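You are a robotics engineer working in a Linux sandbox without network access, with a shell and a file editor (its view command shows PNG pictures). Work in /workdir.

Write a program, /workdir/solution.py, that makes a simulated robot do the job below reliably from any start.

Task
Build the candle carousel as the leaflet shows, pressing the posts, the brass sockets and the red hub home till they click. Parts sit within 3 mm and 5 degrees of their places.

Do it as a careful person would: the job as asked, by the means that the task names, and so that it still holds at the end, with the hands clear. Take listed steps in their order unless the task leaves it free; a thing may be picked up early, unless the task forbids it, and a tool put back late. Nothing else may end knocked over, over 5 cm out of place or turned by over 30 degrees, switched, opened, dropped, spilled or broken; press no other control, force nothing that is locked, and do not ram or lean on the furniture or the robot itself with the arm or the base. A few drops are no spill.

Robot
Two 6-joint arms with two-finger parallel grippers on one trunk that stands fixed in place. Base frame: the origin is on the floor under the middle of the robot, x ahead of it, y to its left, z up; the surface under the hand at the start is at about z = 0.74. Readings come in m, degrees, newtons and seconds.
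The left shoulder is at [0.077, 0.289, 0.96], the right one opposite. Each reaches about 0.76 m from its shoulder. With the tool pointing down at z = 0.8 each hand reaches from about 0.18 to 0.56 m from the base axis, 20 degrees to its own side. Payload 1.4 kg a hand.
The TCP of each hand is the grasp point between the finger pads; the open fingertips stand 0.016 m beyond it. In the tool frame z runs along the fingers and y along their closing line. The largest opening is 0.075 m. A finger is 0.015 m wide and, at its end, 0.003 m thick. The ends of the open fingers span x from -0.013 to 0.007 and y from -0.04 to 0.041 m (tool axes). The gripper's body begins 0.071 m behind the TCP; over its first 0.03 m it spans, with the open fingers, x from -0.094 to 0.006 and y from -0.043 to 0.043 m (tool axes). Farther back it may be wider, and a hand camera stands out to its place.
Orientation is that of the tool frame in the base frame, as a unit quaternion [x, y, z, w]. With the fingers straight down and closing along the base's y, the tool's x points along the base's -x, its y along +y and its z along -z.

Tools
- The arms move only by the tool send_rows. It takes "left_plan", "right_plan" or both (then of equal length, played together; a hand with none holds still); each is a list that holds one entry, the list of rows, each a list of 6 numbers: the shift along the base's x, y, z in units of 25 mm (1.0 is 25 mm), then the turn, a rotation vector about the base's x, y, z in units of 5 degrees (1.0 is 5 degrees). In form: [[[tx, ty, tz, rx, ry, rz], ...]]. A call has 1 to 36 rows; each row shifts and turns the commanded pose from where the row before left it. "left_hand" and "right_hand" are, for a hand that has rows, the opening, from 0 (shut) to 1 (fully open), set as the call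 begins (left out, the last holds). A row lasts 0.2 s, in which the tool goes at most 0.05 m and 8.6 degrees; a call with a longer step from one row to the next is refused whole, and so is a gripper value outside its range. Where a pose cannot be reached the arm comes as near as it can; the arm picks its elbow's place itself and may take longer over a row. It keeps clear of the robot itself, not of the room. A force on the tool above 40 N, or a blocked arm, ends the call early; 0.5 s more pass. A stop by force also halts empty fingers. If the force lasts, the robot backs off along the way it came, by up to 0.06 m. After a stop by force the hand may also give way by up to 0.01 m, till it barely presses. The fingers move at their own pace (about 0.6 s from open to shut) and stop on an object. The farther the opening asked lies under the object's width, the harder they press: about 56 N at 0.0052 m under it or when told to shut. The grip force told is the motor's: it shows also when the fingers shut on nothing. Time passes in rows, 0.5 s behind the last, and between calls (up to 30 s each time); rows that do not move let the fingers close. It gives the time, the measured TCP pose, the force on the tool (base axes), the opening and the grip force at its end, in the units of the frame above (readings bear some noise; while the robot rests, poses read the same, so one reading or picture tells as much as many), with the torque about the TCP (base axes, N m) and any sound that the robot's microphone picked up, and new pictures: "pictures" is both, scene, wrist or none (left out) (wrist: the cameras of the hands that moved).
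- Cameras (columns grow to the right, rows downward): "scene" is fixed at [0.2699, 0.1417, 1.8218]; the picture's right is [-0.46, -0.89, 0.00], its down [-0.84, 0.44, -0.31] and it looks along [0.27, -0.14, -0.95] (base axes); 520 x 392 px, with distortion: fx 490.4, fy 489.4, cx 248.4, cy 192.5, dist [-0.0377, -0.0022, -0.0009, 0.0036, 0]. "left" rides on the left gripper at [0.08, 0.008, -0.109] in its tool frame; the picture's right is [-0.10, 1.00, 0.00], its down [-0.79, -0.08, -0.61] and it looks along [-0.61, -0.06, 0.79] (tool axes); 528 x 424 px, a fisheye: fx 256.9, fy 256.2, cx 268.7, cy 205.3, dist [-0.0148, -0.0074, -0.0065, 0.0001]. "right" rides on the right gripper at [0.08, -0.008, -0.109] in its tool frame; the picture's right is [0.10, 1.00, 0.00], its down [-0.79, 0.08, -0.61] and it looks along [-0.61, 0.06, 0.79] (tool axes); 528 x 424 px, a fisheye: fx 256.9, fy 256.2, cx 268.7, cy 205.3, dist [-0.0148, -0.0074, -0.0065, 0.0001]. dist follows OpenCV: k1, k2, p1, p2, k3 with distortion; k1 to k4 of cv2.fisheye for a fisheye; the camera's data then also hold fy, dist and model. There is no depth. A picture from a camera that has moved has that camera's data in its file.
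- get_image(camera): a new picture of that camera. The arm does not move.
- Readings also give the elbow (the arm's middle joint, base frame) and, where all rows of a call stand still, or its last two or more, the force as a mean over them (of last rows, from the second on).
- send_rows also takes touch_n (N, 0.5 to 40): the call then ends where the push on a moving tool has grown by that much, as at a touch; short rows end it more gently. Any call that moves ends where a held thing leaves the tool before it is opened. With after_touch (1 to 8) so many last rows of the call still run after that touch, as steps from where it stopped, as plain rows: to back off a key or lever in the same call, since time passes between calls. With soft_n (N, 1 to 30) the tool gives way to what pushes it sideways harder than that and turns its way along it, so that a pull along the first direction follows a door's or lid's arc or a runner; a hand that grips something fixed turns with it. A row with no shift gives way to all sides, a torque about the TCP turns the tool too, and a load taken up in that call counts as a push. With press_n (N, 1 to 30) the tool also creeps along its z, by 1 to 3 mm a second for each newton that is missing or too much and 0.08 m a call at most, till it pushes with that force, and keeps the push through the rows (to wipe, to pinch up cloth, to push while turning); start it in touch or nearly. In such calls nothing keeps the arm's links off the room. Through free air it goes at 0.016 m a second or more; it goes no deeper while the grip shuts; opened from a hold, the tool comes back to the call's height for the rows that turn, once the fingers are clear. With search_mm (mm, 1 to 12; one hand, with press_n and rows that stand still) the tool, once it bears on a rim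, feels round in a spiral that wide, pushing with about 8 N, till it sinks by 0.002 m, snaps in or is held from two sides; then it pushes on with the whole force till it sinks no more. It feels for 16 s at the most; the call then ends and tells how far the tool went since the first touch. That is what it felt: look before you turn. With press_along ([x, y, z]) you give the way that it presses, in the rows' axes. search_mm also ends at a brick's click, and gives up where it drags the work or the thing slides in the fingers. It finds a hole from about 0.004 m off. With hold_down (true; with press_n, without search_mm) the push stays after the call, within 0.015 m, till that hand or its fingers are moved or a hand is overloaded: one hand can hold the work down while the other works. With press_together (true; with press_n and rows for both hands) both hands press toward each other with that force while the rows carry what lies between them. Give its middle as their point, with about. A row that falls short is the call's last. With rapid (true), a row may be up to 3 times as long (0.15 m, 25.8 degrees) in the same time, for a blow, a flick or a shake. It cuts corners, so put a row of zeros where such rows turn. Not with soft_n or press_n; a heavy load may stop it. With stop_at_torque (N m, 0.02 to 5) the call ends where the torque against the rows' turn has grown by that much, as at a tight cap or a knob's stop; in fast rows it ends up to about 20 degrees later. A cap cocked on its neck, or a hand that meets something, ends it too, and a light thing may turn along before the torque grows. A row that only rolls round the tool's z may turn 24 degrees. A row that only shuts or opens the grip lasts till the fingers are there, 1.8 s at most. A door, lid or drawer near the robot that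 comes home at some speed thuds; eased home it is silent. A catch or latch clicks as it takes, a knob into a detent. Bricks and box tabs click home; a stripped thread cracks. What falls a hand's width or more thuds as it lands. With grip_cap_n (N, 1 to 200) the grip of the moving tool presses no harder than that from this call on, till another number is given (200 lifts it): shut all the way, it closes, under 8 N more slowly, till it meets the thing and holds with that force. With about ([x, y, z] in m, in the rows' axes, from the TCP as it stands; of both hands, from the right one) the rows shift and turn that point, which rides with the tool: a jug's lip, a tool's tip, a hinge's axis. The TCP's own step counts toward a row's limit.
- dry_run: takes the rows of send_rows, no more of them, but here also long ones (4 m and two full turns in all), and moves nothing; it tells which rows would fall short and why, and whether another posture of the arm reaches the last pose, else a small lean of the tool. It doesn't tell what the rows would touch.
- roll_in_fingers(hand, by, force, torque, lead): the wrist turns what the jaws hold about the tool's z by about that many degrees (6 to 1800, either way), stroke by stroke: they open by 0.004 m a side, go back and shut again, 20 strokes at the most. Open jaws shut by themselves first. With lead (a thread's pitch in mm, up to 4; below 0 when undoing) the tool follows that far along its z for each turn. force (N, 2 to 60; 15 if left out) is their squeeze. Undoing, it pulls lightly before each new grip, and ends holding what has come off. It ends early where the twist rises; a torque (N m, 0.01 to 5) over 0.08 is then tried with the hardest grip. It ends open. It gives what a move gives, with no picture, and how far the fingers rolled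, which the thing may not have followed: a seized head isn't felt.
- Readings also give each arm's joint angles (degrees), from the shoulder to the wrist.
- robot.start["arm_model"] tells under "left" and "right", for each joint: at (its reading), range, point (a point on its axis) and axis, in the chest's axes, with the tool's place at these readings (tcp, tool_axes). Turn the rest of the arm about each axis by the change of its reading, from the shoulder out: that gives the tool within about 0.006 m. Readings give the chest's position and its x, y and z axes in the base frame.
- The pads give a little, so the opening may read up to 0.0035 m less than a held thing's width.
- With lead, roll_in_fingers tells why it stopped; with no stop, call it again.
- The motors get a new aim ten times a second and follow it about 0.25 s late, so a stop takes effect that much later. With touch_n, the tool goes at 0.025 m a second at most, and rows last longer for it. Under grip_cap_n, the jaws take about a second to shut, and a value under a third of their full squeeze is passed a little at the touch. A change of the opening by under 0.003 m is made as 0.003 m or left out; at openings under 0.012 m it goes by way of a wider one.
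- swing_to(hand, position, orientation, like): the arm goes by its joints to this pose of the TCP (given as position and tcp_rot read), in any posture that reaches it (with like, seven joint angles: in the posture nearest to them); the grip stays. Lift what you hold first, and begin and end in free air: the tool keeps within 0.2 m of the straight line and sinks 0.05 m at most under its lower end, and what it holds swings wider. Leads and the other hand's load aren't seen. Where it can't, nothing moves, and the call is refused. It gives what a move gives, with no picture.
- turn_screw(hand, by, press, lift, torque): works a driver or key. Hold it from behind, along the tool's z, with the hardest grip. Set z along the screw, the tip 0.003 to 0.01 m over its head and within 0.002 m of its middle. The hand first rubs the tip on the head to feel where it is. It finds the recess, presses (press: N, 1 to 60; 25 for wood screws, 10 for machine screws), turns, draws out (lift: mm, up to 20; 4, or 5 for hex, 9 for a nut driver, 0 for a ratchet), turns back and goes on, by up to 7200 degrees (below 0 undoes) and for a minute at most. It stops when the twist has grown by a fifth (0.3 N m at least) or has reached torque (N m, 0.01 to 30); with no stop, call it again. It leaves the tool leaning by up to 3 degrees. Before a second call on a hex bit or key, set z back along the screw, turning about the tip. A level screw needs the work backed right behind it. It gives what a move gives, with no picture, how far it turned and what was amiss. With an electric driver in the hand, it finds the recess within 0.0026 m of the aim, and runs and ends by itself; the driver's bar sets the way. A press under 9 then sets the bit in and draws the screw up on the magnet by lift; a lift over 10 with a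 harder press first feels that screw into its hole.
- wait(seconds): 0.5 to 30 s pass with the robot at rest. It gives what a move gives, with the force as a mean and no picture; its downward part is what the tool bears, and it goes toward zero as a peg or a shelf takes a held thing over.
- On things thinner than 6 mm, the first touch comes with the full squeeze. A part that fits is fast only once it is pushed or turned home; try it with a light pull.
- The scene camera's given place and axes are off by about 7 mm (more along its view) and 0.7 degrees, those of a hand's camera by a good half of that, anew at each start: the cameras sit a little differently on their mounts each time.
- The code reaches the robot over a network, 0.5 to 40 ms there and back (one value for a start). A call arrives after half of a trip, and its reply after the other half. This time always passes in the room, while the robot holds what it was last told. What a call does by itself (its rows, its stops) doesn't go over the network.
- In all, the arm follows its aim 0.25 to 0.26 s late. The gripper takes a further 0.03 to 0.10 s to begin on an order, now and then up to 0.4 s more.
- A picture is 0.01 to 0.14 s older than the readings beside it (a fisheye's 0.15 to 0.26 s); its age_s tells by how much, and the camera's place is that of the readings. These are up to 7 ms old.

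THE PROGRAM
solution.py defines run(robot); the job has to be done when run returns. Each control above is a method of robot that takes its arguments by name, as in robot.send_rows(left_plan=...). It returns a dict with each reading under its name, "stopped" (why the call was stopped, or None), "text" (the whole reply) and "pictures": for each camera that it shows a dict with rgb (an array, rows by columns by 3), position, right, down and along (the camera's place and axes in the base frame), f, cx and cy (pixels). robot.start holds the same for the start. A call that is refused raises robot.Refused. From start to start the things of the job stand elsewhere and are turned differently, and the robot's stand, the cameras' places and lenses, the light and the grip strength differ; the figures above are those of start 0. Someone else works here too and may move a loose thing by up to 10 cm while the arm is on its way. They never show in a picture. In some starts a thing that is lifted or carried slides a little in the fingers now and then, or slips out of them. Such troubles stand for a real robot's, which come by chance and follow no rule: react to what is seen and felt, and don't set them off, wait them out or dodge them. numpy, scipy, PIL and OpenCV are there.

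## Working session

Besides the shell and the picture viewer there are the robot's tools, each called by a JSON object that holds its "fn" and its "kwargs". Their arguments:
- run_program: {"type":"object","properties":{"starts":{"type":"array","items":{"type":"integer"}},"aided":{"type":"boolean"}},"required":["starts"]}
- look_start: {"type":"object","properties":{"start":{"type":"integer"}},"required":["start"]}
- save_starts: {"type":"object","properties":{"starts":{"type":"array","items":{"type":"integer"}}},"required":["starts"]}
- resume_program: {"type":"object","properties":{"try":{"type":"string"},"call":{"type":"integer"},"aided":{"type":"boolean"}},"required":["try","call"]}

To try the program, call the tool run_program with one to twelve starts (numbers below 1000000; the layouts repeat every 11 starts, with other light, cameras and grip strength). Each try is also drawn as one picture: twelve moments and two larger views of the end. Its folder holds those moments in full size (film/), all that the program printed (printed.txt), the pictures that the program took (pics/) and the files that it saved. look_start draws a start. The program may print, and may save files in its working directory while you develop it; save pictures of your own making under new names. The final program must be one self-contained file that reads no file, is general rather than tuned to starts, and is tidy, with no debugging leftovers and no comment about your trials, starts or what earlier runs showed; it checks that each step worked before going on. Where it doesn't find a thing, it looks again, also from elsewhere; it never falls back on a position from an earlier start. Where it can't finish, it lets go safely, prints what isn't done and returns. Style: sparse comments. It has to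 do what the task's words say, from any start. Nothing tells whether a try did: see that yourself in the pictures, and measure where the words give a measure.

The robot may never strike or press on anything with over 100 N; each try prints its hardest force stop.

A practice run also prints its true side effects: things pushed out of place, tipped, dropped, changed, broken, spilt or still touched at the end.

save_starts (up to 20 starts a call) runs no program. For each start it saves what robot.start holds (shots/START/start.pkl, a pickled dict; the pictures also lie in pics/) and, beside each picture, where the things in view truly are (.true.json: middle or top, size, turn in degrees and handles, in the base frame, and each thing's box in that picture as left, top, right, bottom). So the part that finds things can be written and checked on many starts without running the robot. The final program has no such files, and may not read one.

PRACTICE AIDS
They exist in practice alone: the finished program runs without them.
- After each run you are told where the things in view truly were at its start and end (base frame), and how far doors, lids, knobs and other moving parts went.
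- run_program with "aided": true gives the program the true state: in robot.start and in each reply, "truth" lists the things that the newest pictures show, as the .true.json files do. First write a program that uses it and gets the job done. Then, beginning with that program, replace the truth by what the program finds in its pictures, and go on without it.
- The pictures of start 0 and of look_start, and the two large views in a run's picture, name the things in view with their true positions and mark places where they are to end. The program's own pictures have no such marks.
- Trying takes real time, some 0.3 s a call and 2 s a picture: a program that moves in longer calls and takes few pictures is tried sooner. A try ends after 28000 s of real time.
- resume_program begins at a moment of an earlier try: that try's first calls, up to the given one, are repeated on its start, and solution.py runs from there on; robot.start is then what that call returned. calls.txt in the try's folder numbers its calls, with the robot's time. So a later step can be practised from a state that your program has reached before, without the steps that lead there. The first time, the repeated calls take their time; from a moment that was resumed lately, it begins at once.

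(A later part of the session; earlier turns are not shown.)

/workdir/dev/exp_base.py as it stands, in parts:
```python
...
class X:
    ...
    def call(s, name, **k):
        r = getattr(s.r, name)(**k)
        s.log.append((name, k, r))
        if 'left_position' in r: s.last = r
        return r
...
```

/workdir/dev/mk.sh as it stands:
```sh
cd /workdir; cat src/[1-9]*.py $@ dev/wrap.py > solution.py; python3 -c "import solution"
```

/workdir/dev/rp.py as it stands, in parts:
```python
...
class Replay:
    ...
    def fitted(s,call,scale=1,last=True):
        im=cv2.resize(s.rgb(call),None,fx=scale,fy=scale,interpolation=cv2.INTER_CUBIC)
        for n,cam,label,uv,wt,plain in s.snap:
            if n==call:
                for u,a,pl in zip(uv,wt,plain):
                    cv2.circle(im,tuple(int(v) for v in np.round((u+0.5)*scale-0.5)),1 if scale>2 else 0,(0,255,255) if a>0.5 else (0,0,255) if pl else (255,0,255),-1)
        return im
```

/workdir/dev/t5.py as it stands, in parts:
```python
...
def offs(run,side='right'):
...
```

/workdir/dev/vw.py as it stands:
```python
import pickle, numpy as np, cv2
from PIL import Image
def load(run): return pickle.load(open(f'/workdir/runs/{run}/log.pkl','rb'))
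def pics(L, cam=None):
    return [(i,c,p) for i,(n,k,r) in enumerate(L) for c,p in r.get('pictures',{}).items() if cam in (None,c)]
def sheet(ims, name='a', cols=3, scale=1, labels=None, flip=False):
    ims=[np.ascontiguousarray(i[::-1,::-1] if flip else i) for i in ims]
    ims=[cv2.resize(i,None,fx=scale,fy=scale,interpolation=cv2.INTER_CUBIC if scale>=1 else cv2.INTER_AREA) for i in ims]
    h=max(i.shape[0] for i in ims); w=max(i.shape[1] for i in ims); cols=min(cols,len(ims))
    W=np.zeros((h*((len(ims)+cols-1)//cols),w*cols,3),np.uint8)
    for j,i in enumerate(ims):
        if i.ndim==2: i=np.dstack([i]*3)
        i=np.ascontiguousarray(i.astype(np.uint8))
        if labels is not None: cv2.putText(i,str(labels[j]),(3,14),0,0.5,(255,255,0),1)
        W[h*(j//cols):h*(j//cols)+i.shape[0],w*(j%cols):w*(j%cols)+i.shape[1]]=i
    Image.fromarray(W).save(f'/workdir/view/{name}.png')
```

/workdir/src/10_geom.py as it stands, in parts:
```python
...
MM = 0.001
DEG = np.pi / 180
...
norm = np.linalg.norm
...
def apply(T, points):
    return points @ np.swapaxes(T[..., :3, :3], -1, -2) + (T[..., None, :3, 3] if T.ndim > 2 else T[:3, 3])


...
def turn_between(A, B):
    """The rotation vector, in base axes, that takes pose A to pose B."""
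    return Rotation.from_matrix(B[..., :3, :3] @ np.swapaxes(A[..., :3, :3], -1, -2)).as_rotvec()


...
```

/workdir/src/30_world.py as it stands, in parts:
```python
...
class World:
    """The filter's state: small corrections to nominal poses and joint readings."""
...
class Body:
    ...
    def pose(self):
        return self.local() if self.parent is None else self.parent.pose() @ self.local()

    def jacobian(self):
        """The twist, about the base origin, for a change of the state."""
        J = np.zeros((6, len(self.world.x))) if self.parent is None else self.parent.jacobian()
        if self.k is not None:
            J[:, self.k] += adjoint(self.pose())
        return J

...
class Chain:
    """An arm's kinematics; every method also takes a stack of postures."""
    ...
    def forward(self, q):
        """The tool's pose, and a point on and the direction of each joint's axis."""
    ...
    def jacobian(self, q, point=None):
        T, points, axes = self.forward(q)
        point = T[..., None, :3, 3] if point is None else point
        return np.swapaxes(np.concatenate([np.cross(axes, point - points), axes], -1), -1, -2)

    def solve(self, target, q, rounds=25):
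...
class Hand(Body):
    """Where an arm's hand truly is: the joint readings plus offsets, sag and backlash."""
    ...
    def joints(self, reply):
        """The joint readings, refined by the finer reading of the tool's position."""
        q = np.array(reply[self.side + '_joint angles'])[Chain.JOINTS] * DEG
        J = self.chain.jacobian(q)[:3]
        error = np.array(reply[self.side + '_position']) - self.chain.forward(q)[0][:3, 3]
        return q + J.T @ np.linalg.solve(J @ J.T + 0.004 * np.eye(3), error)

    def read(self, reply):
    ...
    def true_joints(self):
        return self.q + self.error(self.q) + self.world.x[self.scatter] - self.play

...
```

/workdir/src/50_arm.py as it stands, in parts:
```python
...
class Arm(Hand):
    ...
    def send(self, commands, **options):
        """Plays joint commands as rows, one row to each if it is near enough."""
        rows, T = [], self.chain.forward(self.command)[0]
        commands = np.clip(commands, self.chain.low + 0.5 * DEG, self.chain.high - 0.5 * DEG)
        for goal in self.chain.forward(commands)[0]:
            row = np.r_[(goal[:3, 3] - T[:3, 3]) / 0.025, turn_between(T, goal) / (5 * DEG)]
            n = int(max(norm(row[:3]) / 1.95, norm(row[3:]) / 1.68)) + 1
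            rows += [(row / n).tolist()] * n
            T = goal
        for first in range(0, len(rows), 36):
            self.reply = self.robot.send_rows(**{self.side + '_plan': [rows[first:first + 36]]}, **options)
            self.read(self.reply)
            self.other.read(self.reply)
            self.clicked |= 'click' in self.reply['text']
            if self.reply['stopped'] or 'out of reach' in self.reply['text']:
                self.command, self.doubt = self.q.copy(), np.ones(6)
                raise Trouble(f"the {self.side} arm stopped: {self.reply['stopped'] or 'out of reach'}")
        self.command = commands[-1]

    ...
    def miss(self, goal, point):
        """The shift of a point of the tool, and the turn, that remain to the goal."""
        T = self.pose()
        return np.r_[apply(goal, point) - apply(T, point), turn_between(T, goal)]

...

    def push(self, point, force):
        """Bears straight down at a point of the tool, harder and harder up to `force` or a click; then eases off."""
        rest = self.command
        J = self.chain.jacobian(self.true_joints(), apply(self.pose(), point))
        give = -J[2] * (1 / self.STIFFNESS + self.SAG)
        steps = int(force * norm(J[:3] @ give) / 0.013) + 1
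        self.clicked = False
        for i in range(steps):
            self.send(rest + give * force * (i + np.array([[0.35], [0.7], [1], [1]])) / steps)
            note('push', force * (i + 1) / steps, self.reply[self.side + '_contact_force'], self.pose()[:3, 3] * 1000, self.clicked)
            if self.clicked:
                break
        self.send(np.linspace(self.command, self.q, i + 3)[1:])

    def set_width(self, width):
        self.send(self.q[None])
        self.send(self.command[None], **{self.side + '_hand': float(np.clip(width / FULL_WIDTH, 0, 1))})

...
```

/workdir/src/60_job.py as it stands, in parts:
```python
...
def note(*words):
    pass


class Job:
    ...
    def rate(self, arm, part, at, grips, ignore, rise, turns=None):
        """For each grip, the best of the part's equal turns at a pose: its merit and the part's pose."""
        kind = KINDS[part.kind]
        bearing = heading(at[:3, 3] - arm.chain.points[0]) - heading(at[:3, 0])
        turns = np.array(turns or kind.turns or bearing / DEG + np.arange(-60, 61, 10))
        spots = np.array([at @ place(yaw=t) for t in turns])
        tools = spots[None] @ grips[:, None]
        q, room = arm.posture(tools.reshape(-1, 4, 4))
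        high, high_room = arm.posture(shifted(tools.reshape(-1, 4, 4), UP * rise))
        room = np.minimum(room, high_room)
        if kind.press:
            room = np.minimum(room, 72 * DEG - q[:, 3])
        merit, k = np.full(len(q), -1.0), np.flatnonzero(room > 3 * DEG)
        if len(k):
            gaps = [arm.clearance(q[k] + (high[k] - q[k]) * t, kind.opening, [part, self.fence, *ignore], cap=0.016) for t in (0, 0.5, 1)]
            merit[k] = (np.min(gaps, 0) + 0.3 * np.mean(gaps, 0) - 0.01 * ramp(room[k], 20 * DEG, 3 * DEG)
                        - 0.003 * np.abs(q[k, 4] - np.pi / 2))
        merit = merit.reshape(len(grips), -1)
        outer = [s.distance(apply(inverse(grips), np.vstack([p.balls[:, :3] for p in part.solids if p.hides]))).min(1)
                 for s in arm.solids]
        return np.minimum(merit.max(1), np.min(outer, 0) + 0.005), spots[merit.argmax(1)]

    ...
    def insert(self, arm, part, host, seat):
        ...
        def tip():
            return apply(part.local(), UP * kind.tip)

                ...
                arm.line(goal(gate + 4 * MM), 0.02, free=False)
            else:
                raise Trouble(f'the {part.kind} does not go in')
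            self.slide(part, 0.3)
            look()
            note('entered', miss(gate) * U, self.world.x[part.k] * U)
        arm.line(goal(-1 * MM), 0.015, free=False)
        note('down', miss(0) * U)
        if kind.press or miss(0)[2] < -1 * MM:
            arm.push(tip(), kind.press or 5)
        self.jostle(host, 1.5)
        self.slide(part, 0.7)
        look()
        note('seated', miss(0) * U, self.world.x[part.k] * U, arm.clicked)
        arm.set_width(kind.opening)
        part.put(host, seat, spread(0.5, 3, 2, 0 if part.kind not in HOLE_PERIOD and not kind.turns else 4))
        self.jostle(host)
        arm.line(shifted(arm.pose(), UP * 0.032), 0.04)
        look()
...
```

```bash
cd /workdir; export OMP_NUM_THREADS=1; grep -v "  fit" runs/012_start0/notes.txt | tail -42; cd dev; python3 - <<'E'
from t5 import *
for o in offs('012_start0')[-18:]: print(o[0],'%.0f mm %.1f deg'%o[1:3],o[3],o[4],o[6])
E
```

```text
5 holes turntable 44 0.225
5 holes turntable -14 0.179
5 holes hub 0 0.841
5 find hub 0.72 [0.62 0.32 0.74] 0.864 [0.864]
9 holes turntable 51 0.325
9 holes turntable 55 0.714
9 find turntable 0.46 [0.61 0.16 0.74] 0.81 [0.81]
15 plan post 3 19.1 20.8
25 grip miss [-0.13 -0.57 -0.47 0.49 -0.08 -0.04]
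27 width 0.0135 56.4
29 in hand [-0.07 -1.28 0.29 -1.02 0.03 -0.03] 0.603
29 aim [20.8]
33 watch 3.08 93
43 hover [0.7 0.2 -4.7 0.1 0.2 -0.1]
54 hover [0.3 -0.1 -2.9 0.1 0.1 -0.1]
55 peck [-0.32 -0.50 -0.99 0.10 0.10 -0.07]
56 peck [-0.15 -0.53 -0.79 0.11 0.08 -0.08]
57 peck [-0.29 -0.61 -0.65 0.11 0.08 -0.08]
58 peck [-0.05 -0.40 -0.35 0.16 0.01 -0.08]
60 stuck [-0.00 0.11 -0.27 0.22 0.02 -0.01]
68 hover [0.3 0.8 -3.8 0.4 0.0 0.1]
76 hover [-0.1 0.3 -2.4 0.3 0.2 0.1]
77 peck [0.17 0.41 -0.41 0.35 0.12 0.08]
78 peck [0.3 0.4 1.6 0.4 0.0 0.1]
79 peck [0.3 0.4 3.2 0.5 -0.1 0.1]
81 entered [-0.0 0.1 3.3 0.3 0.2 0.1] [-0.1 -0.8 1.5 -0.5 -0.2 -0.2]
82 down [-0.32 -0.05 -1.25 0.03 0.32 0.10]
83 push 1.36 [-0.9 -0.3 3.6] [489.9 22.0 843.4] False
84 push 2.72 [-0.5 0.9 7.1] [489.6 21.5 843.0] False
85 push 4.08 [-0.9 0.8 7.8] [489.7 21.4 842.6] False
86 push 5.44 [0.7 0.7 11.2] [489.2 21.1 842.3] False
87 push 6.8 [0.9 1.2 13.4] [489.1 21.0 842.0] False
88 push 8.16 [0.9 1.2 14.9] [489.0 20.8 841.7] False
89 push 9.52 [-0.3 -1 15.6] [488.9 20.7 841.3] False
90 push 10.9 [-0.2 0.3 16.6] [488.7 20.5 841.0] False
91 REPLY None {'heard': 'snap'}
91 push 12.2 [-1.2 0 16.5] [488.3 20.2 839.7] False
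92 push 13.6 [-2.3 -1.7 18.6] [487.9 19.9 839.2] False
93 push 15 [0.3 0.1 19.9] [487.2 19.2 838.3] False
94 push 16.3 [-1.7 -1.1 21.5] [486.7 18.8 837.8] False
95 push 17.7 [-2.2 -1.9 22.5] [485.8 18.1 836.8] False
96 REPLY stopped in row 4 (right hand): the arm was blocked; the commanded pose is now the measured one {'stops so far': 1, 'stopped in row 4 (right hand)': 'the arm was blocked; the commanded pose is now the measured one'}
77 3 mm 0.6 deg [ 0.04 -0.3   0.03 -0.34  0.08 -0.01] [2.0, 1.1, -0.3] [37.2 41.2 82.2 22.7 91.3  6.2]
78 4 mm 0.7 deg [-0.01 -0.35  0.03 -0.37  0.07 -0.01] [-0.1, 0.7, -0.9] [37.2 41.5 82.2 22.6 91.3  6.2]
79 3 mm 0.6 deg [-0.05 -0.37  0.18 -0.37  0.08 -0.01] [0.2, 0.7, -0.3] [37.2 41.8 82.  22.5 91.3  6.2]
82 17 mm 1.4 deg [-0.43  1.58  0.93 -1.67 -1.23  0.01] [-0.2, -1.0, 3.2] [37.  42.2 83.2 20.7 91.1  6.2]
83 26 mm 2.7 deg [-0.33  2.1   1.3  -0.88 -1.02  0.01] [-0.9, -0.3, 3.6] [36.9 42.2 83.2 20.8 90.9  6.2]
84 36 mm 4.4 deg [-0.33  2.63  1.57  0.1  -1.02  0.  ] [-0.5, 0.9, 7.1] [36.9 42.2 83.3 20.7 90.9  6.2]
85 44 mm 6.0 deg [-0.33  3.06  1.94  0.89 -1.01  0.1 ] [-0.9, 0.8, 7.8] [36.9 42.3 83.3 20.8 90.9  6.1]
86 54 mm 7.7 deg [-0.33  3.58  2.21  1.87 -1.01  0.1 ] [0.7, 0.7, 11.2] [36.9 42.3 83.4 20.7 90.9  6.1]
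87 64 mm 9.5 deg [-0.33  4.11  2.58  2.75 -1.01  0.09] [0.9, 1.2, 13.4] [36.9 42.3 83.4 20.7 90.9  6.1]
88 74 mm 11.2 deg [-0.33  4.63  2.85  3.64 -1.    0.09] [0.9, 1.2, 14.9] [36.9 42.3 83.5 20.7 90.9  6.1]
89 84 mm 12.9 deg [-0.33  5.16  3.22  4.52 -1.    0.18] [-0.3, -1.0, 15.6] [36.9 42.3 83.5 20.7 90.9  6. ]
90 94 mm 14.7 deg [-0.33  5.69  3.59  5.41 -0.99  0.18] [-0.2, 0.3, 16.6] [36.9 42.3 83.5 20.7 90.9  6. ]
91 102 mm 16.3 deg [-0.33  6.12  3.86  6.29 -0.99  0.18] [-1.2, 0.0, 16.5] [36.9 42.4 83.6 20.7 90.9  6. ]
92 111 mm 18.0 deg [-0.33  6.64  4.12  7.18 -0.98  0.17] [-2.3, -1.7, 18.6] [36.9 42.4 83.7 20.7 90.9  6. ]
93 119 mm 19.4 deg [-0.33  7.17  4.29  7.96 -0.98  0.27] [0.3, 0.1, 19.9] [36.9 42.4 83.9 20.8 90.9  5.9]
94 127 mm 21.0 deg [-0.33  7.6   4.66  8.75 -0.97  0.27] [-1.7, -1.1, 21.5] [36.9 42.5 83.9 20.9 90.9  5.9]
95 135 mm 22.6 deg [-0.33  8.12  4.93  9.53 -0.97  0.26] [-2.2, -1.9, 22.5] [36.9 42.5 84.  21.  90.9  5.9]
96 154 mm 26.0 deg [-0.33  8.95  5.69 11.32 -0.76 -0.04] [1.0, 1.4, 2.8] [36.9 42.2 83.6 20.1 90.7  6.2]
```

```bash
cd /workdir; export OMP_NUM_THREADS=1; tail -22 dev/exp4.py; tail -18 runs/012_start0/calls.txt | tr '\n' ';'; sed -n 168,183p runs/008_start0/calls.txt | tr '\n' ';'; cd dev; python3 - <<'E'
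from t5 import *
L=load('012_start0')
for i in (90,91,94,95,96): print(i,np.round(L[i][1]['right_plan'][0],2).tolist(),L[i][2]['right_position'])
print(L[91][2]['text'][-300:])
L=load('008_start0')
for i in range(170,182): print(i,{k:(np.round(v[0][0],2).tolist(),len(v[0])) if 'plan' in k else v for k,v in L[i][1].items()},L[i][2]['right_position'])
E
```

```text
    q0 = K.ik(p0, R, QN)[0]
    for amp, n in ((2.0, 1), (2.0, 2), (2.0, 4), (2.0, 8), (1.0, 1), (1.0, 3), (0.6, 1), (3.5, 4)):
        for rep in range(12):
            qt = q0 + np.radians(rng.uniform(-0.4, 0.4, 6)); s0 = 1 if rep % 2 else -1; s = s0 * SG
            a = np.radians(amp)
            qs = [qt + BI - s * (a + D) * f for f in (0.5, 1, 1)] + [qt + BI + s * D - s * a * (1 - (i + 1) / n) for i in range(n)] + [qt + BI + s * D]
            jm(qs, ('ramp', amp, n, s0), qt)
    for n in (8, 16):
        for rep in range(8):
            qt = q0 + np.radians(rng.uniform(-0.6, 0.6, 6))
            qs = [qt + BI] + [qt + BI + (D * 1.0 + np.radians(1.0) * (1 - i / n) - 0.005) * SG * (-1) ** i for i in range(n) for _ in (0,)] + [qt + BI]
            jm(qs, ('dither', n), qt)
    for ex in (0.3, 0.5, 0.7, 0.9, 1.2):
        for rep in range(10):
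            q = rq(); s0 = 1 if (rep // 2) % 2 else -1; s = s0 * SG
            jm([q + BI + s * (D + np.radians(ex)), q + BI], ('pulse', ex, s0), q)
    p1 = np.array([0.45, -0.20, 0.80]); R = tool(p1, h, 35, 0); x.go(h, p1, R); x.go(h, p1 - [0, 0, 0.05], R)
    q1 = K.ik(p1 - [0, 0, 0.055], R, QN)[0]; Jm = K.fk(q1, True)[2]; KP = np.array([80, 80, 80, 10, 10, 10])
    for F in (0, 3, 6, 9, 12, 15, 18, 21, 24, 27, 30, 24, 18, 12, 6, 0):
        r = jm([q1 + BI + Jm[:3].T @ [0, 0, -F] / KP] * 4, ('press', F), q1)
        if r['stopped']: print(r['stopped']); break
    x.save()
79 130.1 s send_rows;80 130.1 s get_image;81 130.4 s get_image;82 132.3 s send_rows;83 133.7 s send_rows;84 135.0 s send_rows;85 136.3 s send_rows;86 137.7 s send_rows;87 139.0 s send_rows;88 140.3 s send_rows;89 141.7 s send_rows;90 143.0 s send_rows;91 144.3 s send_rows;92 145.7 s send_rows;93 147.0 s send_rows;94 148.3 s send_rows;95 149.7 s send_rows;96 151.5 s send_rows;168 298.6 s send_rows;169 300.0 s send_rows;170 301.3 s send_rows;171 302.7 s send_rows;172 304.0 s send_rows;173 305.3 s send_rows;174 306.7 s send_rows;175 308.0 s send_rows;176 309.3 s send_rows;177 310.7 s send_rows;178 312.0 s send_rows;179 313.3 s send_rows;180 314.7 s send_rows;181 316.0 s send_rows;182 317.4 s send_rows;183 318.7 s send_rows;90 [[-0.09, -0.07, -0.09, -0.07, 0.1, 0.0], [-0.09, -0.07, -0.09, -0.07, 0.1, 0.0], [-0.08, -0.06, -0.08, -0.06, 0.09, 0.0], [0.0, 0.0, 0.0, 0.0, 0.0, 0.0]] [0.4804, 0.0183, 0.8356]
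91 [[-0.09, -0.07, -0.09, -0.07, 0.1, 0.0], [-0.09, -0.07, -0.09, -0.07, 0.1, 0.0], [-0.08, -0.06, -0.07, -0.06, 0.09, 0.0], [0.0, 0.0, 0.0, 0.0, 0.0, 0.0]] [0.4801, 0.018, 0.8343]
94 [[-0.09, -0.07, -0.08, -0.07, 0.1, 0.0], [-0.09, -0.07, -0.08, -0.07, 0.1, 0.0], [-0.08, -0.06, -0.06, -0.06, 0.09, 0.0], [0.0, 0.0, 0.0, 0.0, 0.0, 0.0]] [0.4784, 0.0163, 0.8324]
95 [[-0.09, -0.07, -0.07, -0.07, 0.1, 0.0], [-0.09, -0.07, -0.07, -0.07, 0.1, 0.0], [-0.08, -0.06, -0.06, -0.06, 0.09, 0.0], [0.0, 0.0, 0.0, 0.0, 0.0, 0.0]] [0.4774, 0.0156, 0.8315]
96 [[-0.09, -0.07, -0.07, -0.07, 0.1, 0.0], [-0.09, -0.07, -0.07, -0.07, 0.1, 0.0], [-0.08, -0.06, -0.06, -0.06, 0.09, 0.0], [0.0, 0.0, 0.0, 0.0, 0.0, 0.0]] [0.4815, 0.0198, 0.8366]
orce: 56.1
right_joint angles: [36.9, 42.4, 0.0, 83.6, 20.7, 90.9, 6.0]
right_elbow: [0.2181, -0.1811, 1.1548]
right joints allow a turn about the tool's z of: [110.0, -130.0]
chest position: [-0.0001, 0.0001, 0.9601]
chest axes: [[1.0, 0.0, 0.0003], [0.0, 1.0, 0.0], [-0.0003, 0.0, 1.0]]
heard: snap
170 {'right_plan': ([-0.55, -0.14, -0.39, -0.15, 0.6, -0.0], 4), 'qc': array([ 0.25,  0.61,  2.25, -0.23,  1.57,  0.  ]), 'tag': ('press', 6), 'qt': array([ 0.25,  0.58,  2.23, -0.29,  1.57, -0.  ])} [0.4492, -0.2013, 0.7473]
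171 {'right_plan': ([-0.56, -0.15, -0.36, -0.15, 0.6, -0.0], 4), 'qc': array([ 0.25,  0.62,  2.26, -0.2 ,  1.57,  0.  ]), 'tag': ('press', 9), 'qt': array([ 0.25,  0.58,  2.23, -0.29,  1.57, -0.  ])} [0.4484, -0.2012, 0.7467]
172 {'right_plan': ([-0.57, -0.15, -0.33, -0.15, 0.6, -0.0], 4), 'qc': array([ 0.25,  0.64,  2.27, -0.17,  1.57,  0.  ]), 'tag': ('press', 12), 'qt': array([ 0.25,  0.58,  2.23, -0.29,  1.57, -0.  ])} [0.4479, -0.2014, 0.7464]
173 {'right_plan': ([-0.58, -0.15, -0.3, -0.15, 0.6, -0.0], 4), 'qc': array([ 0.25,  0.65,  2.28, -0.13,  1.57,  0.  ]), 'tag': ('press', 15), 'qt': array([ 0.25,  0.58,  2.23, -0.29,  1.57, -0.  ])} [0.4472, -0.2014, 0.7461]
174 {'right_plan': ([-0.59, -0.15, -0.27, -0.15, 0.6, -0.0], 4), 'qc': array([ 0.25,  0.66,  2.29, -0.1 ,  1.57,  0.  ]), 'tag': ('press', 18), 'qt': array([ 0.25,  0.58,  2.23, -0.29,  1.57, -0.  ])} [0.446, -0.202, 0.7454]
175 {'right_plan': ([-0.6, -0.15, -0.23, -0.15, 0.6, -0.0], 4), 'qc': array([ 0.25,  0.68,  2.3 , -0.07,  1.57,  0.  ]), 'tag': ('press', 21), 'qt': array([ 0.25,  0.58,  2.23, -0.29,  1.57, -0.  ])} [0.4429, -0.2037, 0.7435]
176 {'right_plan': ([-0.6, -0.16, -0.2, -0.15, 0.6, -0.0], 4), 'qc': array([ 0.25,  0.69,  2.3 , -0.04,  1.57,  0.  ]), 'tag': ('press', 24), 'qt': array([ 0.25,  0.58,  2.23, -0.29,  1.57, -0.  ])} [0.4407, -0.204, 0.7397]
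177 {'right_plan': ([-0.61, -0.16, -0.17, -0.15, 0.6, -0.0], 4), 'qc': array([ 0.25,  0.71,  2.31, -0.01,  1.57,  0.  ]), 'tag': ('press', 27), 'qt': array([ 0.25,  0.58,  2.23, -0.29,  1.57, -0.  ])} [0.4402, -0.2042, 0.7395]
178 {'right_plan': ([-0.61, -0.16, -0.14, -0.15, 0.6, -0.0], 4), 'qc': array([0.25, 0.72, 2.32, 0.02, 1.57, 0.  ]), 'tag': ('press', 30), 'qt': array([ 0.25,  0.58,  2.23, -0.29,  1.57, -0.  ])} [0.4394, -0.2043, 0.7394]
179 {'right_plan': ([1.22, 0.31, 0.31, 0.31, -1.19, 0.0], 4), 'qc': array([ 0.25,  0.69,  2.3 , -0.04,  1.57,  0.  ]), 'tag': ('press', 24), 'qt': array([ 0.25,  0.58,  2.23, -0.29,  1.57, -0.  ])} [0.4415, -0.2039, 0.7417]
180 {'right_plan': ([1.2, 0.31, 0.44, 0.31, -1.19, 0.0], 4), 'qc': array([ 0.25,  0.66,  2.29, -0.1 ,  1.57,  0.  ]), 'tag': ('press', 18), 'qt': array([ 0.25,  0.58,  2.23, -0.29,  1.57, -0.  ])} [0.4459, -0.2026, 0.7451]
181 {'right_plan': ([1.18, 0.3, 0.56, 0.31, -1.19, 0.0], 4), 'qc': array([ 0.25,  0.64,  2.27, -0.17,  1.57,  0.  ]), 'tag': ('press', 12), 'qt': array([ 0.25,  0.58,  2.23, -0.29,  1.57, -0.  ])} [0.4483, -0.2018, 0.7464]
```

```bash
cd /workdir; export OMP_NUM_THREADS=1; python3 - <<'E'
import pickle
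L=pickle.load(open('/workdir/runs/012_start0/log.pkl','rb'))
s=L[0][2]
src=open('src/10_geom.py').read()+open('src/30_world.py').read()+'\nMODEL=%r\n'%s['arm_model']['right']+'''
def run(robot):
    np.set_printoptions(precision=1,suppress=True,linewidth=200)
    ch=Chain(MODEL,np.array([0,0,0.96])); K=np.array([80,80,80,10,10,10])
    st={'r':robot.start}
    def Q(): return np.array(st['r']['right_joint angles'])[Chain.JOINTS]*DEG
    st['c']=Q(); q0=Q(); give=-ch.jacobian(q0,ch.forward(q0)[0][:3,3]+[0.004,0.003,0])[2]/K
    def play(name,forces,**k):
        T=ch.forward(st['c'])[0]; rows=[]
        for f in forces:
            G=ch.forward(q0+give*f)[0]; rows.append(np.r_[(G[:3,3]-T[:3,3])/0.025,turn_between(T,G)/(5*DEG)].tolist()); T=G
        t=st['r']['clock']; r=st['r']=robot.send_rows(right_plan=[rows],**k); st['c']=q0+give*forces[-1]
        print(name,len(rows),'rows %.1fs'%(r['clock']-t),r['stopped'],r['right_contact_force'],r['right_position'],[l for l in r['text'].split('\\n') if not l.startswith(('left','right','chest','clock','stop'))])
        if r['stopped']: st['c']=Q()
        return r
    up=lambda f,n:list(np.linspace(0,f,n+1)[1:])
    play('A',up(25,8)+[25,25]+up(25,8)[::-1][1:]+[0])
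    play('A2',up(25,8)+[25]*12+up(25,8)[::-1][1:]+[0])
    play('A3',up(25,26)+up(25,8)[::-1][1:]+[0])
    if not play('B',up(25,8))['stopped']: play('back',up(25,8)[::-1][1:]+[0])
    if not play('B2',up(15,8))['stopped']: play('back',up(15,8)[::-1][1:]+[0])
    if not play('B3',up(10,8))['stopped']: play('back',up(10,8)[::-1][1:]+[0])
'''
open('solution.py','w').write(src)
E
```

```text
(no output)
```

{"fn": "resume_program", "kwargs": {"try": "012_start0", "call": 96, "aided": true}}

```text
start 0: the program ran to its end; ended at 180 s after 8 calls; force stops 0; side effects: carousel post1 is still touched; picture: runs/013_start0/film.png
truly, at the start (base frame, m): carousel base middle [0.484, -0.053, 0.765], turned -90.0 degrees; turntable middle [0.603, 0.161, 0.825], turned -97.0 degrees; fir tree middle [0.532, -0.232, 0.785], turned 1.0 degrees; small candle middle [0.586, -0.356, 0.782], turned 1.0 degrees; fir tree middle [0.533, -0.282, 0.785], turned 1.0 degrees; small candle middle [0.587, -0.406, 0.782], turned 1.0 degrees; fir tree middle [0.533, -0.332, 0.785], turned 1.0 degrees; small candle middle [0.587, -0.456, 0.782], turned 1.0 degrees; cross bar middle [0.385, -0.33, 0.746], turned -100.0 degrees; vane middle [0.473, 0.332, 0.766], turned -12.0 degrees; vane middle [0.463, 0.288, 0.766], turned -12.0 degrees; vane middle [0.453, 0.244, 0.766], turned -12.0 degrees; vane middle [0.444, 0.2, 0.766], turned -12.0 degrees; vane middle [0.434, 0.156, 0.766], turned -12.0 degrees; vane middle [0.424, 0.112, 0.766], turned -12.0 degrees; turned post middle [0.584, -0.256, 0.828], turned 1.0 degrees
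truly, at the end (base frame, m): carousel base middle [0.484, -0.053, 0.765], turned -90.0 degrees; turntable middle [0.603, 0.161, 0.825], turned -97.0 degrees; fir tree middle [0.532, -0.232, 0.785], turned 1.0 degrees; small candle middle [0.586, -0.356, 0.782], turned 1.0 degrees; fir tree middle [0.533, -0.282, 0.785], turned 1.0 degrees; small candle middle [0.587, -0.406, 0.782], turned 1.0 degrees; fir tree middle [0.533, -0.332, 0.785], turned 1.0 degrees; small candle middle [0.587, -0.456, 0.782], turned 1.0 degrees; cross bar middle [0.385, -0.33, 0.746], turned -100.0 degrees; vane middle [0.473, 0.332, 0.766], turned -12.0 degrees; vane middle [0.463, 0.288, 0.766], turned -12.0 degrees; vane middle [0.453, 0.244, 0.766], turned -12.0 degrees; vane middle [0.444, 0.2, 0.766], turned -12.0 degrees; vane middle [0.434, 0.156, 0.766], turned -12.0 degrees; vane middle [0.424, 0.112, 0.766], turned -12.0 degrees; turned post middle [0.584, -0.256, 0.828], turned 1.0 degrees
A 18 rows 4.2s None [1.3, 2.1, 1.4] [0.4827, 0.0204, 0.8377] []
A2 28 rows 6.1s None [-0.2, 0.5, 3.6] [0.4825, 0.0209, 0.8376] []
A3 34 rows 7.3s None [0.5, 0.6, 2.8] [0.4831, 0.0202, 0.8377] []
B 8 rows 2.7s stopped in row 8 (right hand): the arm was blocked; the commanded pose is now the measured one [-0.6, -0.6, 2.5] [0.4825, 0.0202, 0.8367] []
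B2 8 rows 2.1s None [-2.1, -2.0, 17.7] [0.4801, 0.0178, 0.8338] []
back 8 rows 2.1s None [-0.4, 0.3, 5.1] [0.4827, 0.0209, 0.8375] []
B3 8 rows 2.2s None [0.7, 1.1, 11.8] [0.4813, 0.0194, 0.8354] []
back 8 rows 2.1s None [0.5, -0.7, 2.5] [0.4823, 0.0208, 0.8375] []
```

```bash
cd /workdir; export OMP_NUM_THREADS=1
python3 - <<'E'
p='/workdir/src/50_arm.py'; s=open(p).read()
a=s.index('    def push(self'); b=s.index('    def set_width')
s=s[:a]+'''    def push(self, point, force):
        """One stroke: bears straight down at a point of the tool and eases off again. True if something clicked."""
        J = self.chain.jacobian(self.true_joints(), apply(self.pose(), point))
        give = -force * J[2] * (1 / self.STIFFNESS + self.SAG)
        rows = int(np.clip(norm(J[:3] @ give) / 0.012, 3, 21))
        share = np.r_[np.linspace(0, 1, rows + 1)[1:], 1, 1, np.linspace(1, 0, rows // 2 + 2)[1:]]
        self.clicked = False
        self.send(self.q + give * share[:, None])
        note('push', force, self.pose()[:3, 3] * 1000, self.clicked)
        return self.clicked

'''+s[b:]
s=s.replace("self.clicked |= 'click' in self.reply['text']","self.clicked |= any(sound in str(self.reply.get('heard')) for sound in ('snap', 'click'))")
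open(p,'w').write(s)
p='/workdir/src/60_job.py'; s=open(p).read()
s=s.replace('''        if kind.press or miss(0)[2] < -1 * MM:
            arm.push(tip(), kind.press or 5)
''','''        if kind.press:
            any(arm.push(tip(), force) for force in (10, 16, 21, 26, 31, 35))
        elif miss(0)[2] < -1 * MM:
            arm.push(tip(), 7)
''')
open(p,'w').write(s)
E
sh dev/mk.sh
```

```text
(no output)
```

{"fn": "run_program", "kwargs": {"starts": [0], "aided": true}}

```text
start 0: the program ran to its end; ended at 498 s after 349 calls; force stops 0; side effects: carousel fir0 is still touched; picture: runs/014_start0/film.png
truly, at the start (base frame, m): carousel base middle [0.484, -0.053, 0.765], turned -90.0 degrees; turntable middle [0.603, 0.161, 0.825], turned -97.0 degrees; fir tree middle [0.532, -0.232, 0.785], turned 1.0 degrees; small candle middle [0.586, -0.356, 0.782], turned 1.0 degrees; fir tree middle [0.533, -0.282, 0.785], turned 1.0 degrees; small candle middle [0.587, -0.406, 0.782], turned 1.0 degrees; fir tree middle [0.533, -0.332, 0.785], turned 1.0 degrees; small candle middle [0.587, -0.456, 0.782], turned 1.0 degrees; cross bar middle [0.385, -0.33, 0.746], turned -100.0 degrees; vane middle [0.473, 0.332, 0.766], turned -12.0 degrees; vane middle [0.463, 0.288, 0.766], turned -12.0 degrees; vane middle [0.453, 0.244, 0.766], turned -12.0 degrees; vane middle [0.444, 0.2, 0.766], turned -12.0 degrees; vane middle [0.434, 0.156, 0.766], turned -12.0 degrees; vane middle [0.424, 0.112, 0.766], turned -12.0 degrees; turned post middle [0.584, -0.256, 0.828], turned 1.0 degrees
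truly, at the end (base frame, m): carousel base middle [0.484, -0.053, 0.765], turned -90.0 degrees; turntable middle [0.484, -0.053, 0.853], turned -123.0 degrees; fir tree middle [0.531, -0.232, 0.814], turned 1.0 degrees; small candle middle [0.586, -0.356, 0.782], turned 1.0 degrees; fir tree middle [0.533, -0.282, 0.785], turned 1.0 degrees; small candle middle [0.587, -0.406, 0.782], turned 1.0 degrees; fir tree middle [0.533, -0.332, 0.785], turned 1.0 degrees; small candle middle [0.587, -0.456, 0.782], turned 1.0 degrees; cross bar middle [0.385, -0.33, 0.746], turned -100.0 degrees; vane middle [0.473, 0.332, 0.766], turned -12.0 degrees; vane middle [0.463, 0.288, 0.766], turned -12.0 degrees; vane middle [0.453, 0.244, 0.766], turned -12.0 degrees; vane middle [0.444, 0.2, 0.766], turned -12.0 degrees; vane middle [0.434, 0.156, 0.766], turned -12.0 degrees; vane middle [0.424, 0.112, 0.766], turned -12.0 degrees; turned post middle [0.484, -0.131, 0.83], turned 16.0 degrees
Traceback (most recent call last):
  File "solution.py", line 1521, in run
    try: _run(REC)
         ~~~~^^^^^
  File "solution.py", line 1476, in run
    Job(robot).build()
    ~~~~~~~~~~~~~~~~^^
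  File "solution.py", line 1463, in build
    self.fit_part(part, self.turntable, self.present(right, self.turntable, TREE_HOLES))
    ~~~~~~~~~~~~~^^^^^^^^^^^^^^^^^^^^^^^^^^^^^^^^^^^^^^^^^^^^^^^^^^^^^^^^^^^^^^^^^^^^^^^
  File "solution.py", line 1392, in fit_part
    self.insert(arm, part, host, self.aim(arm, part, host, seat))
    ~~~~~~~~~~~^^^^^^^^^^^^^^^^^^^^^^^^^^^^^^^^^^^^^^^^^^^^^^^^^^
  File "solution.py", line 1349, in insert
    self.approach(arm, goal(kind.depth + 0.02))
    ~~~~~~~~~~~~~^^^^^^^^^^^^^^^^^^^^^^^^^^^^^^
  File "solution.py", line 1276, in approach
    arm.travel(q)
    ~~~~~~~~~~^^^
  File "solution.py", line 986, in travel
    raise NoWay(f'the {self.side} arm finds no free way')
<run_path>.NoWay: the right arm finds no free way

cpu 51
```

```bash
cd /workdir; grep -v "  fit" runs/014_start0/notes.txt | sed -n '/15 plan/,$p' | grep -v REPLY
```

```text
15 plan post 3 19.1 20.8
36 grip miss [1.7 -0.0 1.7 0.0 -0.9 -0.0]
38 width 0.0138 56
40 in hand [0.49 -0.98 -0.05 -1.13 -0.19 -0.03] 0.616
40 aim [20.8]
44 watch 3.08 90
54 hover [0.7 0.7 -5.3 0.1 0.2 0.1]
63 hover [0.2 0.0 -2.5 0.3 0.0 0.2]
64 peck [-1.4 -1.4 -3.4 0.0 0.4 0.2]
65 peck [1.11 0.13 -0.97 0.24 0.03 0.13]
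66 peck [0.41 0.42 -0.79 0.31 0.15 0.22]
67 peck [-0.11 0.12 -1.11 0.26 0.26 0.23]
69 stuck [-0.41 0.22 -1.20 0.28 0.28 0.35]
75 hover [0.7 -0.8 -6.1 0.0 0.3 0.0]
81 hover [0.1 0.3 -2.5 0.4 0.2 0.3]
82 peck [0.15 0.36 -0.16 0.45 0.11 0.27]
83 peck [-0.17 0.23 0.63 0.44 0.12 0.28]
84 peck [-0.6 -0.1 1.5 0.4 0.2 0.3]
85 peck [-0.5 -0.4 3.9 0.2 0.3 0.2]
87 entered [-0.4 -0.2 3.7 0.3 0.2 0.4] [-0.06 -1.16 1.32 -0.61 -0.25 -0.31]
88 down [-0.24 -0.14 -0.61 0.22 0.21 0.05]
89 push 10 [488.7 21.5 841.4] False
90 push 16 [488.8 21.6 841.3] False
91 push 21 [489.0 21.8 840.4] True
93 seated [-0.75 -0.62 0.22 -0.12 0.39 0.17] [-0.22 -1.00 1.28 -0.40 -0.19 -0.36] True
98 placed post [0.47 0.39 -0.36 -0.26 0.25 0.00] 0.876 [491.8 23.9 762.4]
101 plan post 2 20.8 20.8
117 grip miss [-0.50 0.26 0.24 0.12 0.05 -0.06]
119 width 0.0135 56.5
121 in hand [-3.1 -0.7 1.9 -0.5 2.1 -0.0] 0.748
121 aim [20.7]
125 watch 2.99 47
135 hover [-0.1 0.1 -4.8 -0.3 0.6 0.1]
144 hover [0.2 -0.1 -2.4 -0.1 0.3 0.1]
145 peck [0.3 -0.0 -2.2 -0.1 0.2 0.1]
146 peck [0.3 -0.0 -2.1 -0.1 0.2 0.1]
147 peck [0.4 0.0 -2.0 -0.0 0.2 0.1]
149 stuck [0.2 0.1 -2.0 -0.1 0.3 0.1]
153 hover [-0.5 -0.1 -5.8 0.0 0.1 0.2]
157 hover [0.1 -0.0 -2.5 0.0 0.0 0.2]
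158 peck [0.0 0.3 -2.5 0.1 0.1 0.2]
159 peck [0.1 0.2 -2.5 0.1 0.1 0.2]
160 peck [0.1 0.1 -2.5 0.1 0.1 0.2]
162 stuck [-0.2 -0.0 -2.5 0.1 0.1 0.3]
167 hover [0.1 0.5 -4.1 0.3 0.1 0.1]
181 hover [0.5 1.1 -2.2 0.5 0.2 0.2]
195 hover [0.0 0.9 -2.2 0.5 0.3 0.3]
196 peck [0.0 0.8 -2.2 0.5 0.3 0.3]
197 peck [0.1 0.8 -2.1 0.5 0.2 0.2]
198 peck [0.2 0.8 -2.0 0.5 0.2 0.2]
200 stuck [0.1 0.8 -2.1 0.5 0.3 0.2]
208 hover [-0.5 -0.8 -4.3 0.2 -0.0 0.1]
222 hover [-0.2 -0.2 -2.5 0.3 -0.0 0.1]
223 peck [-0.1 -0.2 -2.3 0.3 -0.1 0.1]
224 peck [-0.4 -0.3 -2.4 0.3 -0.0 0.1]
225 peck [-0.4 -0.3 -2.2 0.3 -0.1 0.1]
227 stuck [-0.1 -0.0 -2.1 0.3 -0.1 0.0]
233 hover [0.6 -1.0 -5.7 -0.1 0.0 0.0]
240 hover [0.2 0.9 -2.5 0.3 0.1 0.2]
244 hover [0.9 0.0 -1.7 0.2 -0.1 0.1]
245 peck [0.98 -0.07 0.35 0.23 -0.22 0.09]
246 peck [0.8 -0.2 1.9 0.2 -0.3 0.1]
247 peck [1.0 -0.2 3.1 0.3 -0.4 0.1]
249 entered [0.8 0.5 3.3 0.3 -0.3 0.2] [-2.1 -0.5 1.1 -0.3 0.3 -0.3]
250 down [0.9 0.3 -2.3 0.3 -0.2 -0.0]
251 push 10 [491.1 -132.3 844.8] False
252 push 16 [491.0 -132.3 844.8] False
253 push 21 [491.0 -132.2 843.8] True
255 seated [0.9 0.4 -2.1 0.2 -0.1 0.1] [-2.0 -0.3 1.4 -0.1 0.3 -0.3] True
260 placed post [0.48 0.13 -0.63 -0.15 -0.24 0.00] 0.874 [492.7 -132.3 761.7]
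265 plan turntable 14 20.8 20.8
280 grip miss [0.11 -0.35 0.93 -0.11 -0.03 -0.28]
282 width 0.0059 56
284 in hand [-0.38 -0.21 0.71 -0.38 0.14 -0.45] 0.806
284 aim [20.8]
288 watch 2.8 67
295 hover [0.4 0.1 -4.9 -0.4 -0.3 0.1]
309 hover [-0.15 -0.59 -1.26 -0.37 -0.10 -0.04]
316 hover [-0.3 -0.4 -2.0 -0.3 -0.0 -0.0]
317 peck [0.02 -0.53 0.15 -0.43 -0.18 -0.03]
318 peck [0.7 -0.6 2.0 -0.5 -0.4 0.0]
319 peck [0.8 -0.5 4.4 -0.6 -0.5 0.0]
321 entered [0.9 -0.5 4.8 -0.8 -0.7 0.0] [0.04 -1.11 0.09 -0.14 0.17 -0.36]
322 down [1.33 0.04 -0.17 -0.03 0.12 0.15]
324 seated [0.07 0.06 -1.13 0.04 0.40 0.13] [0.09 -1.49 -0.23 -0.24 0.18 -0.43] False
329 placed turntable [0.10 0.19 0.77 -0.06 0.01 0.02] 0.844 [491.1 -52.2 766.0]
332 present [147.9 27.9 -92.1]
332 plan tree 6 4.08 2.9
345 grip miss [-0.05 -0.41 -0.54 -0.19 0.10 0.09]
347 width 0.0224 56
349 in hand [0.00 0.00 0.00 0.00 0.00 0.00] 0.239
349 aim [3.5]
```

```bash
cd /workdir/dev; export OMP_NUM_THREADS=1; cat > t8.py <<'E'
from lib import *
def nudges(run,side):
    L=load(run); s=L[0][2]; w=World(); H=Hand(w,side,s); ch=H.chain
    q=H.q; C=ch.forward(q)[0]; qc=q; out=[]
    for i,(n,k,r) in enumerate(L):
        if n=='send_rows' and side+'_plan' in k:
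            cs=[]
            for row in k[side+'_plan'][0]:
                row=np.array(row); p=C[:3,3]+row[:3]*0.025
                C=pose(turn=row[3:]*5*DEG)@C; C[:3,3]=p; qc=ch.solve(C,qc)[0]; cs.append(qc)
            q1=H.joints(r)
            out.append((i,len(cs),q,np.array(cs),q1)); q=q1
            if r['stopped']: C=ch.forward(q)[0]; qc=q
    return out
if __name__=='__main__':
  for i,n,q,cs,q1 in nudges(sys.argv[1],sys.argv[2]):
    if int(sys.argv[3])<=i<=int(sys.argv[4]):
        if n==3: print(i,' | '.join('%5.2f %5.2f'%(a,b) if abs(a)>0.5 else '      %5.2f'%b for a,b in zip((cs[0]-cs[2])[1:]/DEG,(q1-q)[1:]/DEG)),'  rest',(cs[2]-q1)/DEG)
        else: print(i,'move',(q1-q)/DEG,'end',(cs[-1]-q1)/DEG)
E
python3 t8.py 014_start0 right 121 182
```

```text
122 move [  0.03  -1.13 -18.25  19.27  -0.01   0.  ] end [ 0.08 -1.62 -1.59  1.96  0.37  0.08]
123 move [ 16.47 -16.17  46.44 -32.77  -0.79   0.8 ] end [ 0.48 -1.82  0.84 -1.56 -0.34  1.09]
125        0.89 |        0.78 |  1.13 -1.83 |        0.21 |       -0.10   rest [ 0.11  1.3   1.02 -1.83  0.24  0.11]
131  2.82  1.01 | -1.53  0.20 | -2.10 -0.30 |  1.42  0.19 |        0.00   rest [ 0.08 -0.5  -0.22  0.01  0.28  0.12]
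132 -3.39 -0.82 | -1.70 -0.04 |  1.86 -0.02 |       -0.01 |        0.00   rest [ 0.18  0.59 -0.31  0.12  0.31  0.12]
133  2.52  0.49 | -1.41 -0.07 |        0.03 |        0.03 |       -0.01   rest [-0.   -0.14 -0.12 -0.07  0.27  0.13]
136  2.40  0.15 | -1.57 -0.01 | -1.87  0.01 |        0.07 |        0.01   rest [ 0.03  0.12 -0.24 -0.12  0.23  0.12]
137  2.41  0.23 | -1.81 -0.22 |       -0.03 |       -0.01 |        0.00   rest [ 0.07 -0.05 -0.07 -0.02  0.31  0.12]
138  2.14  0.00 | -1.43  0.00 |  2.11  0.00 |        0.00 |        0.00   rest [ 0.11  0.05 -0.2   0.07  0.3   0.12]
139  2.36  0.23 | -1.58 -0.19 |  2.37  0.40 |        0.01 |       -0.00   rest [ 0.12 -0.17 -0.01 -0.33  0.29  0.12]
140        0.01 | -1.60 -0.01 |       -0.01 |        0.00 |       -0.00   rest [ 0.11 -0.04 -0.25 -0.03  0.3   0.12]
141        0.00 | -1.75 -0.02 |       -0.01 |        0.03 |       -0.01   rest [ 0.08 -0.03 -0.24 -0.03  0.27  0.13]
142       -0.02 | -1.84 -0.08 |        0.02 |       -0.00 |       -0.00   rest [ 0.1  -0.01 -0.16 -0.06  0.3   0.12]
145  2.41  0.02 |        0.00 | -2.28 -0.01 |        0.00 |       -0.00   rest [ 0.12  0.12 -0.17 -0.19  0.3   0.12]
146  2.42  0.01 |        0.01 | -2.29  0.01 |       -0.00 |        0.00   rest [ 0.1   0.14 -0.17 -0.21  0.3   0.12]
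147  2.46  0.02 | -1.64 -0.01 | -2.27 -0.01 |        0.01 |       -0.00   rest [ 0.12  0.14 -0.19 -0.18  0.29  0.12]
150        0.03 |       -0.92 | -0.50  1.41 |       -0.01 |        0.00   rest [ 0.05  0.08 -1.17  1.11  0.14  0.09]
151  2.03 -0.00 | -1.82 -0.20 | -2.26 -0.03 |        0.02 |       -0.00   rest [ 0.05  0.   -0.05 -0.15  0.28  0.13]
154  2.73  0.31 |  1.62  0.31 | -2.48 -0.40 |       -0.02 |        0.00   rest [ 0.06 -0.01 -0.43  0.17  0.32  0.12]
155        0.01 |       -0.00 | -2.15 -0.11 |       -0.00 |        0.00   rest [ 0.1  -0.04 -0.16 -0.03  0.3   0.12]
158  2.56 -0.03 |        0.06 | -2.16 -0.05 |        0.10 |       -0.00   rest [ 0.1   0.17 -0.22 -0.1   0.2   0.12]
159  2.56 -0.01 |        0.01 | -2.18  0.01 |       -0.01 |        0.00   rest [ 0.09  0.15 -0.17 -0.17  0.3   0.12]
160  2.56  0.00 |       -0.00 | -2.21 -0.00 |       -0.00 |        0.00   rest [ 0.09  0.14 -0.16 -0.16  0.3   0.12]
163        0.03 |       -0.10 |        0.49 |       -0.29 |       -0.30   rest [ 0.05 -0.13 -1.45  1.52 -0.75 -0.83]
164 -3.07 -0.32 | -1.77 -0.56 |  1.91  0.60 |  1.60  0.49 |        0.10   rest [ 0.08  0.06  0.29 -0.6   0.13  0.02]
165  2.54  0.23 |  1.30  0.26 | -2.24 -0.54 | -2.25 -0.19 |       -0.00   rest [ 0.03 -0.09 -0.4   0.35  0.29  0.12]
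168  2.52  0.42 |       -0.02 | -1.89 -0.05 |       -0.02 |        0.00   rest [ 0.06 -0.27 -0.14 -0.11  0.31  0.12]
169 -2.81 -0.01 | -1.18 -0.01 | -1.75 -0.01 |  1.33  0.02 |       -0.01   rest [ 0.17 -0.14 -0.19 -0.07  0.46  0.13]
170 -3.04 -0.03 |        0.05 | -1.91 -0.03 |  1.53 -0.01 |        0.00   rest [ 0.07 -0.13 -0.21 -0.06  0.48  0.12]
171 -3.14 -0.47 | -1.24  0.04 | -1.86  0.02 |  1.88  0.39 |        0.00   rest [ 0.08  0.33 -0.23 -0.09  0.09  0.12]
172  2.38  0.10 |  1.01 -0.05 | -2.29 -0.17 | -2.35 -0.18 |       -0.00   rest [ 0.05  0.08 -0.09  0.    0.21  0.12]
173  2.35 -0.03 |  1.31  0.10 |       -0.09 |       -0.00 |        0.00   rest [ 0.1   0.13 -0.2   0.05  0.3   0.12]
174  2.61  0.03 |  1.23  0.13 |        0.05 |        0.00 |       -0.00   rest [ 0.1   0.06 -0.24 -0.1   0.3   0.12]
175  2.64 -0.02 |       -0.01 | -2.17 -0.21 |        0.00 |       -0.00   rest [ 0.11  0.06 -0.15  0.07  0.3   0.12]
176  2.79  0.05 |  1.20 -0.02 |       -0.03 |       -0.01 |        0.00   rest [ 0.18 -0.02 -0.07 -0.01  0.3   0.12]
177  2.72 -0.02 |  1.38  0.26 |  1.66  0.05 |        0.01 |       -0.00   rest [ 0.23  0.03 -0.36  0.    0.29  0.12]
178        0.00 | -1.42 -0.00 | -2.03 -0.00 |       -0.01 |        0.00   rest [ 0.07 -0.03 -0.21 -0.13  0.31  0.12]
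179       -0.01 | -1.55  0.00 | -2.22  0.01 |        0.01 |       -0.00   rest [ 0.03 -0.02 -0.21 -0.13  0.29  0.12]
182  2.97  0.12 | -1.77  0.01 | -2.46 -0.10 | -2.02 -0.11 |        0.00   rest [ 0.07 -0.09 -0.23 -0.03  0.35  0.12]
```

```bash
cd /workdir/dev; export OMP_NUM_THREADS=1; awk '$1>=121 && $1<=157' ../runs/014_start0/notes.txt | grep fit; cat > v1.py <<'E'
from rp import *
r=Replay(sys.argv[1]); calls=[int(c) for c in sys.argv[2].split(',')]; sc=float(sys.argv[3]) if len(sys.argv)>3 else 1.5
sheet([r.fitted(c,sc) for c in calls],cols=int(sys.argv[4]) if len(sys.argv)>4 else 2,flip=True,labels=calls)
E
python3 v1.py 014 121,124,143,144
```

```text
121   fit right post:0.75/67 s2.0
124   fit right base:0.89/163 post:0.72/90 s2.6
124   fit right post:0.61/44 s0.3
124   fit right post:0.50/47 s0.9
129   fit right base:0.89/160 post:0.72/95 s2.8
129   fit right post:0.62/42 s0.5
129   fit right post:0.63/41 s0.3
130   fit left base:0.77/52 s1.4
130   fit left post:0.84/52 s4.3
134   fit right base:0.89/160 post:0.73/97 s1.4
134   fit right post:0.60/42 s0.9
134   fit right post:0.62/41 s0.4
135   fit left base:0.80/51 s2.9
135   fit left post:0.85/52 s2.5
143   fit right base:0.86/162 post:0.71/98 s1.1
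143   fit right post:0.60/41 s0.8
143   fit right post:0.61/40 s0.2
144   fit left base:0.67/47 s1.8
144   fit left base:0.67/45 s0.5
144   fit left post:0.84/50 s2.0
148   fit right base:0.86/162 post:0.73/98 s1.1
148   fit right post:0.60/41 s0.7
148   fit right post:0.60/40 s0.2
149   fit left base:0.88/47 s1.3
149   fit left post:0.84/51 s1.7
152   fit right base:0.88/160 post:0.73/97 s1.0
152   fit right post:0.60/43 s0.7
152   fit right post:0.61/40 s0.4
153   fit left base:0.68/51 s1.2
153   fit left base:0.68/50 s0.3
153   fit left post:0.83/52 s2.2
156   fit right base:0.86/163 post:0.74/98 s1.2
156   fit right post:0.55/41 s0.7
156   fit right post:0.55/40 s0.2
157   fit left base:0.89/47 s1.7
157   fit left post:0.85/51 s1.5
```

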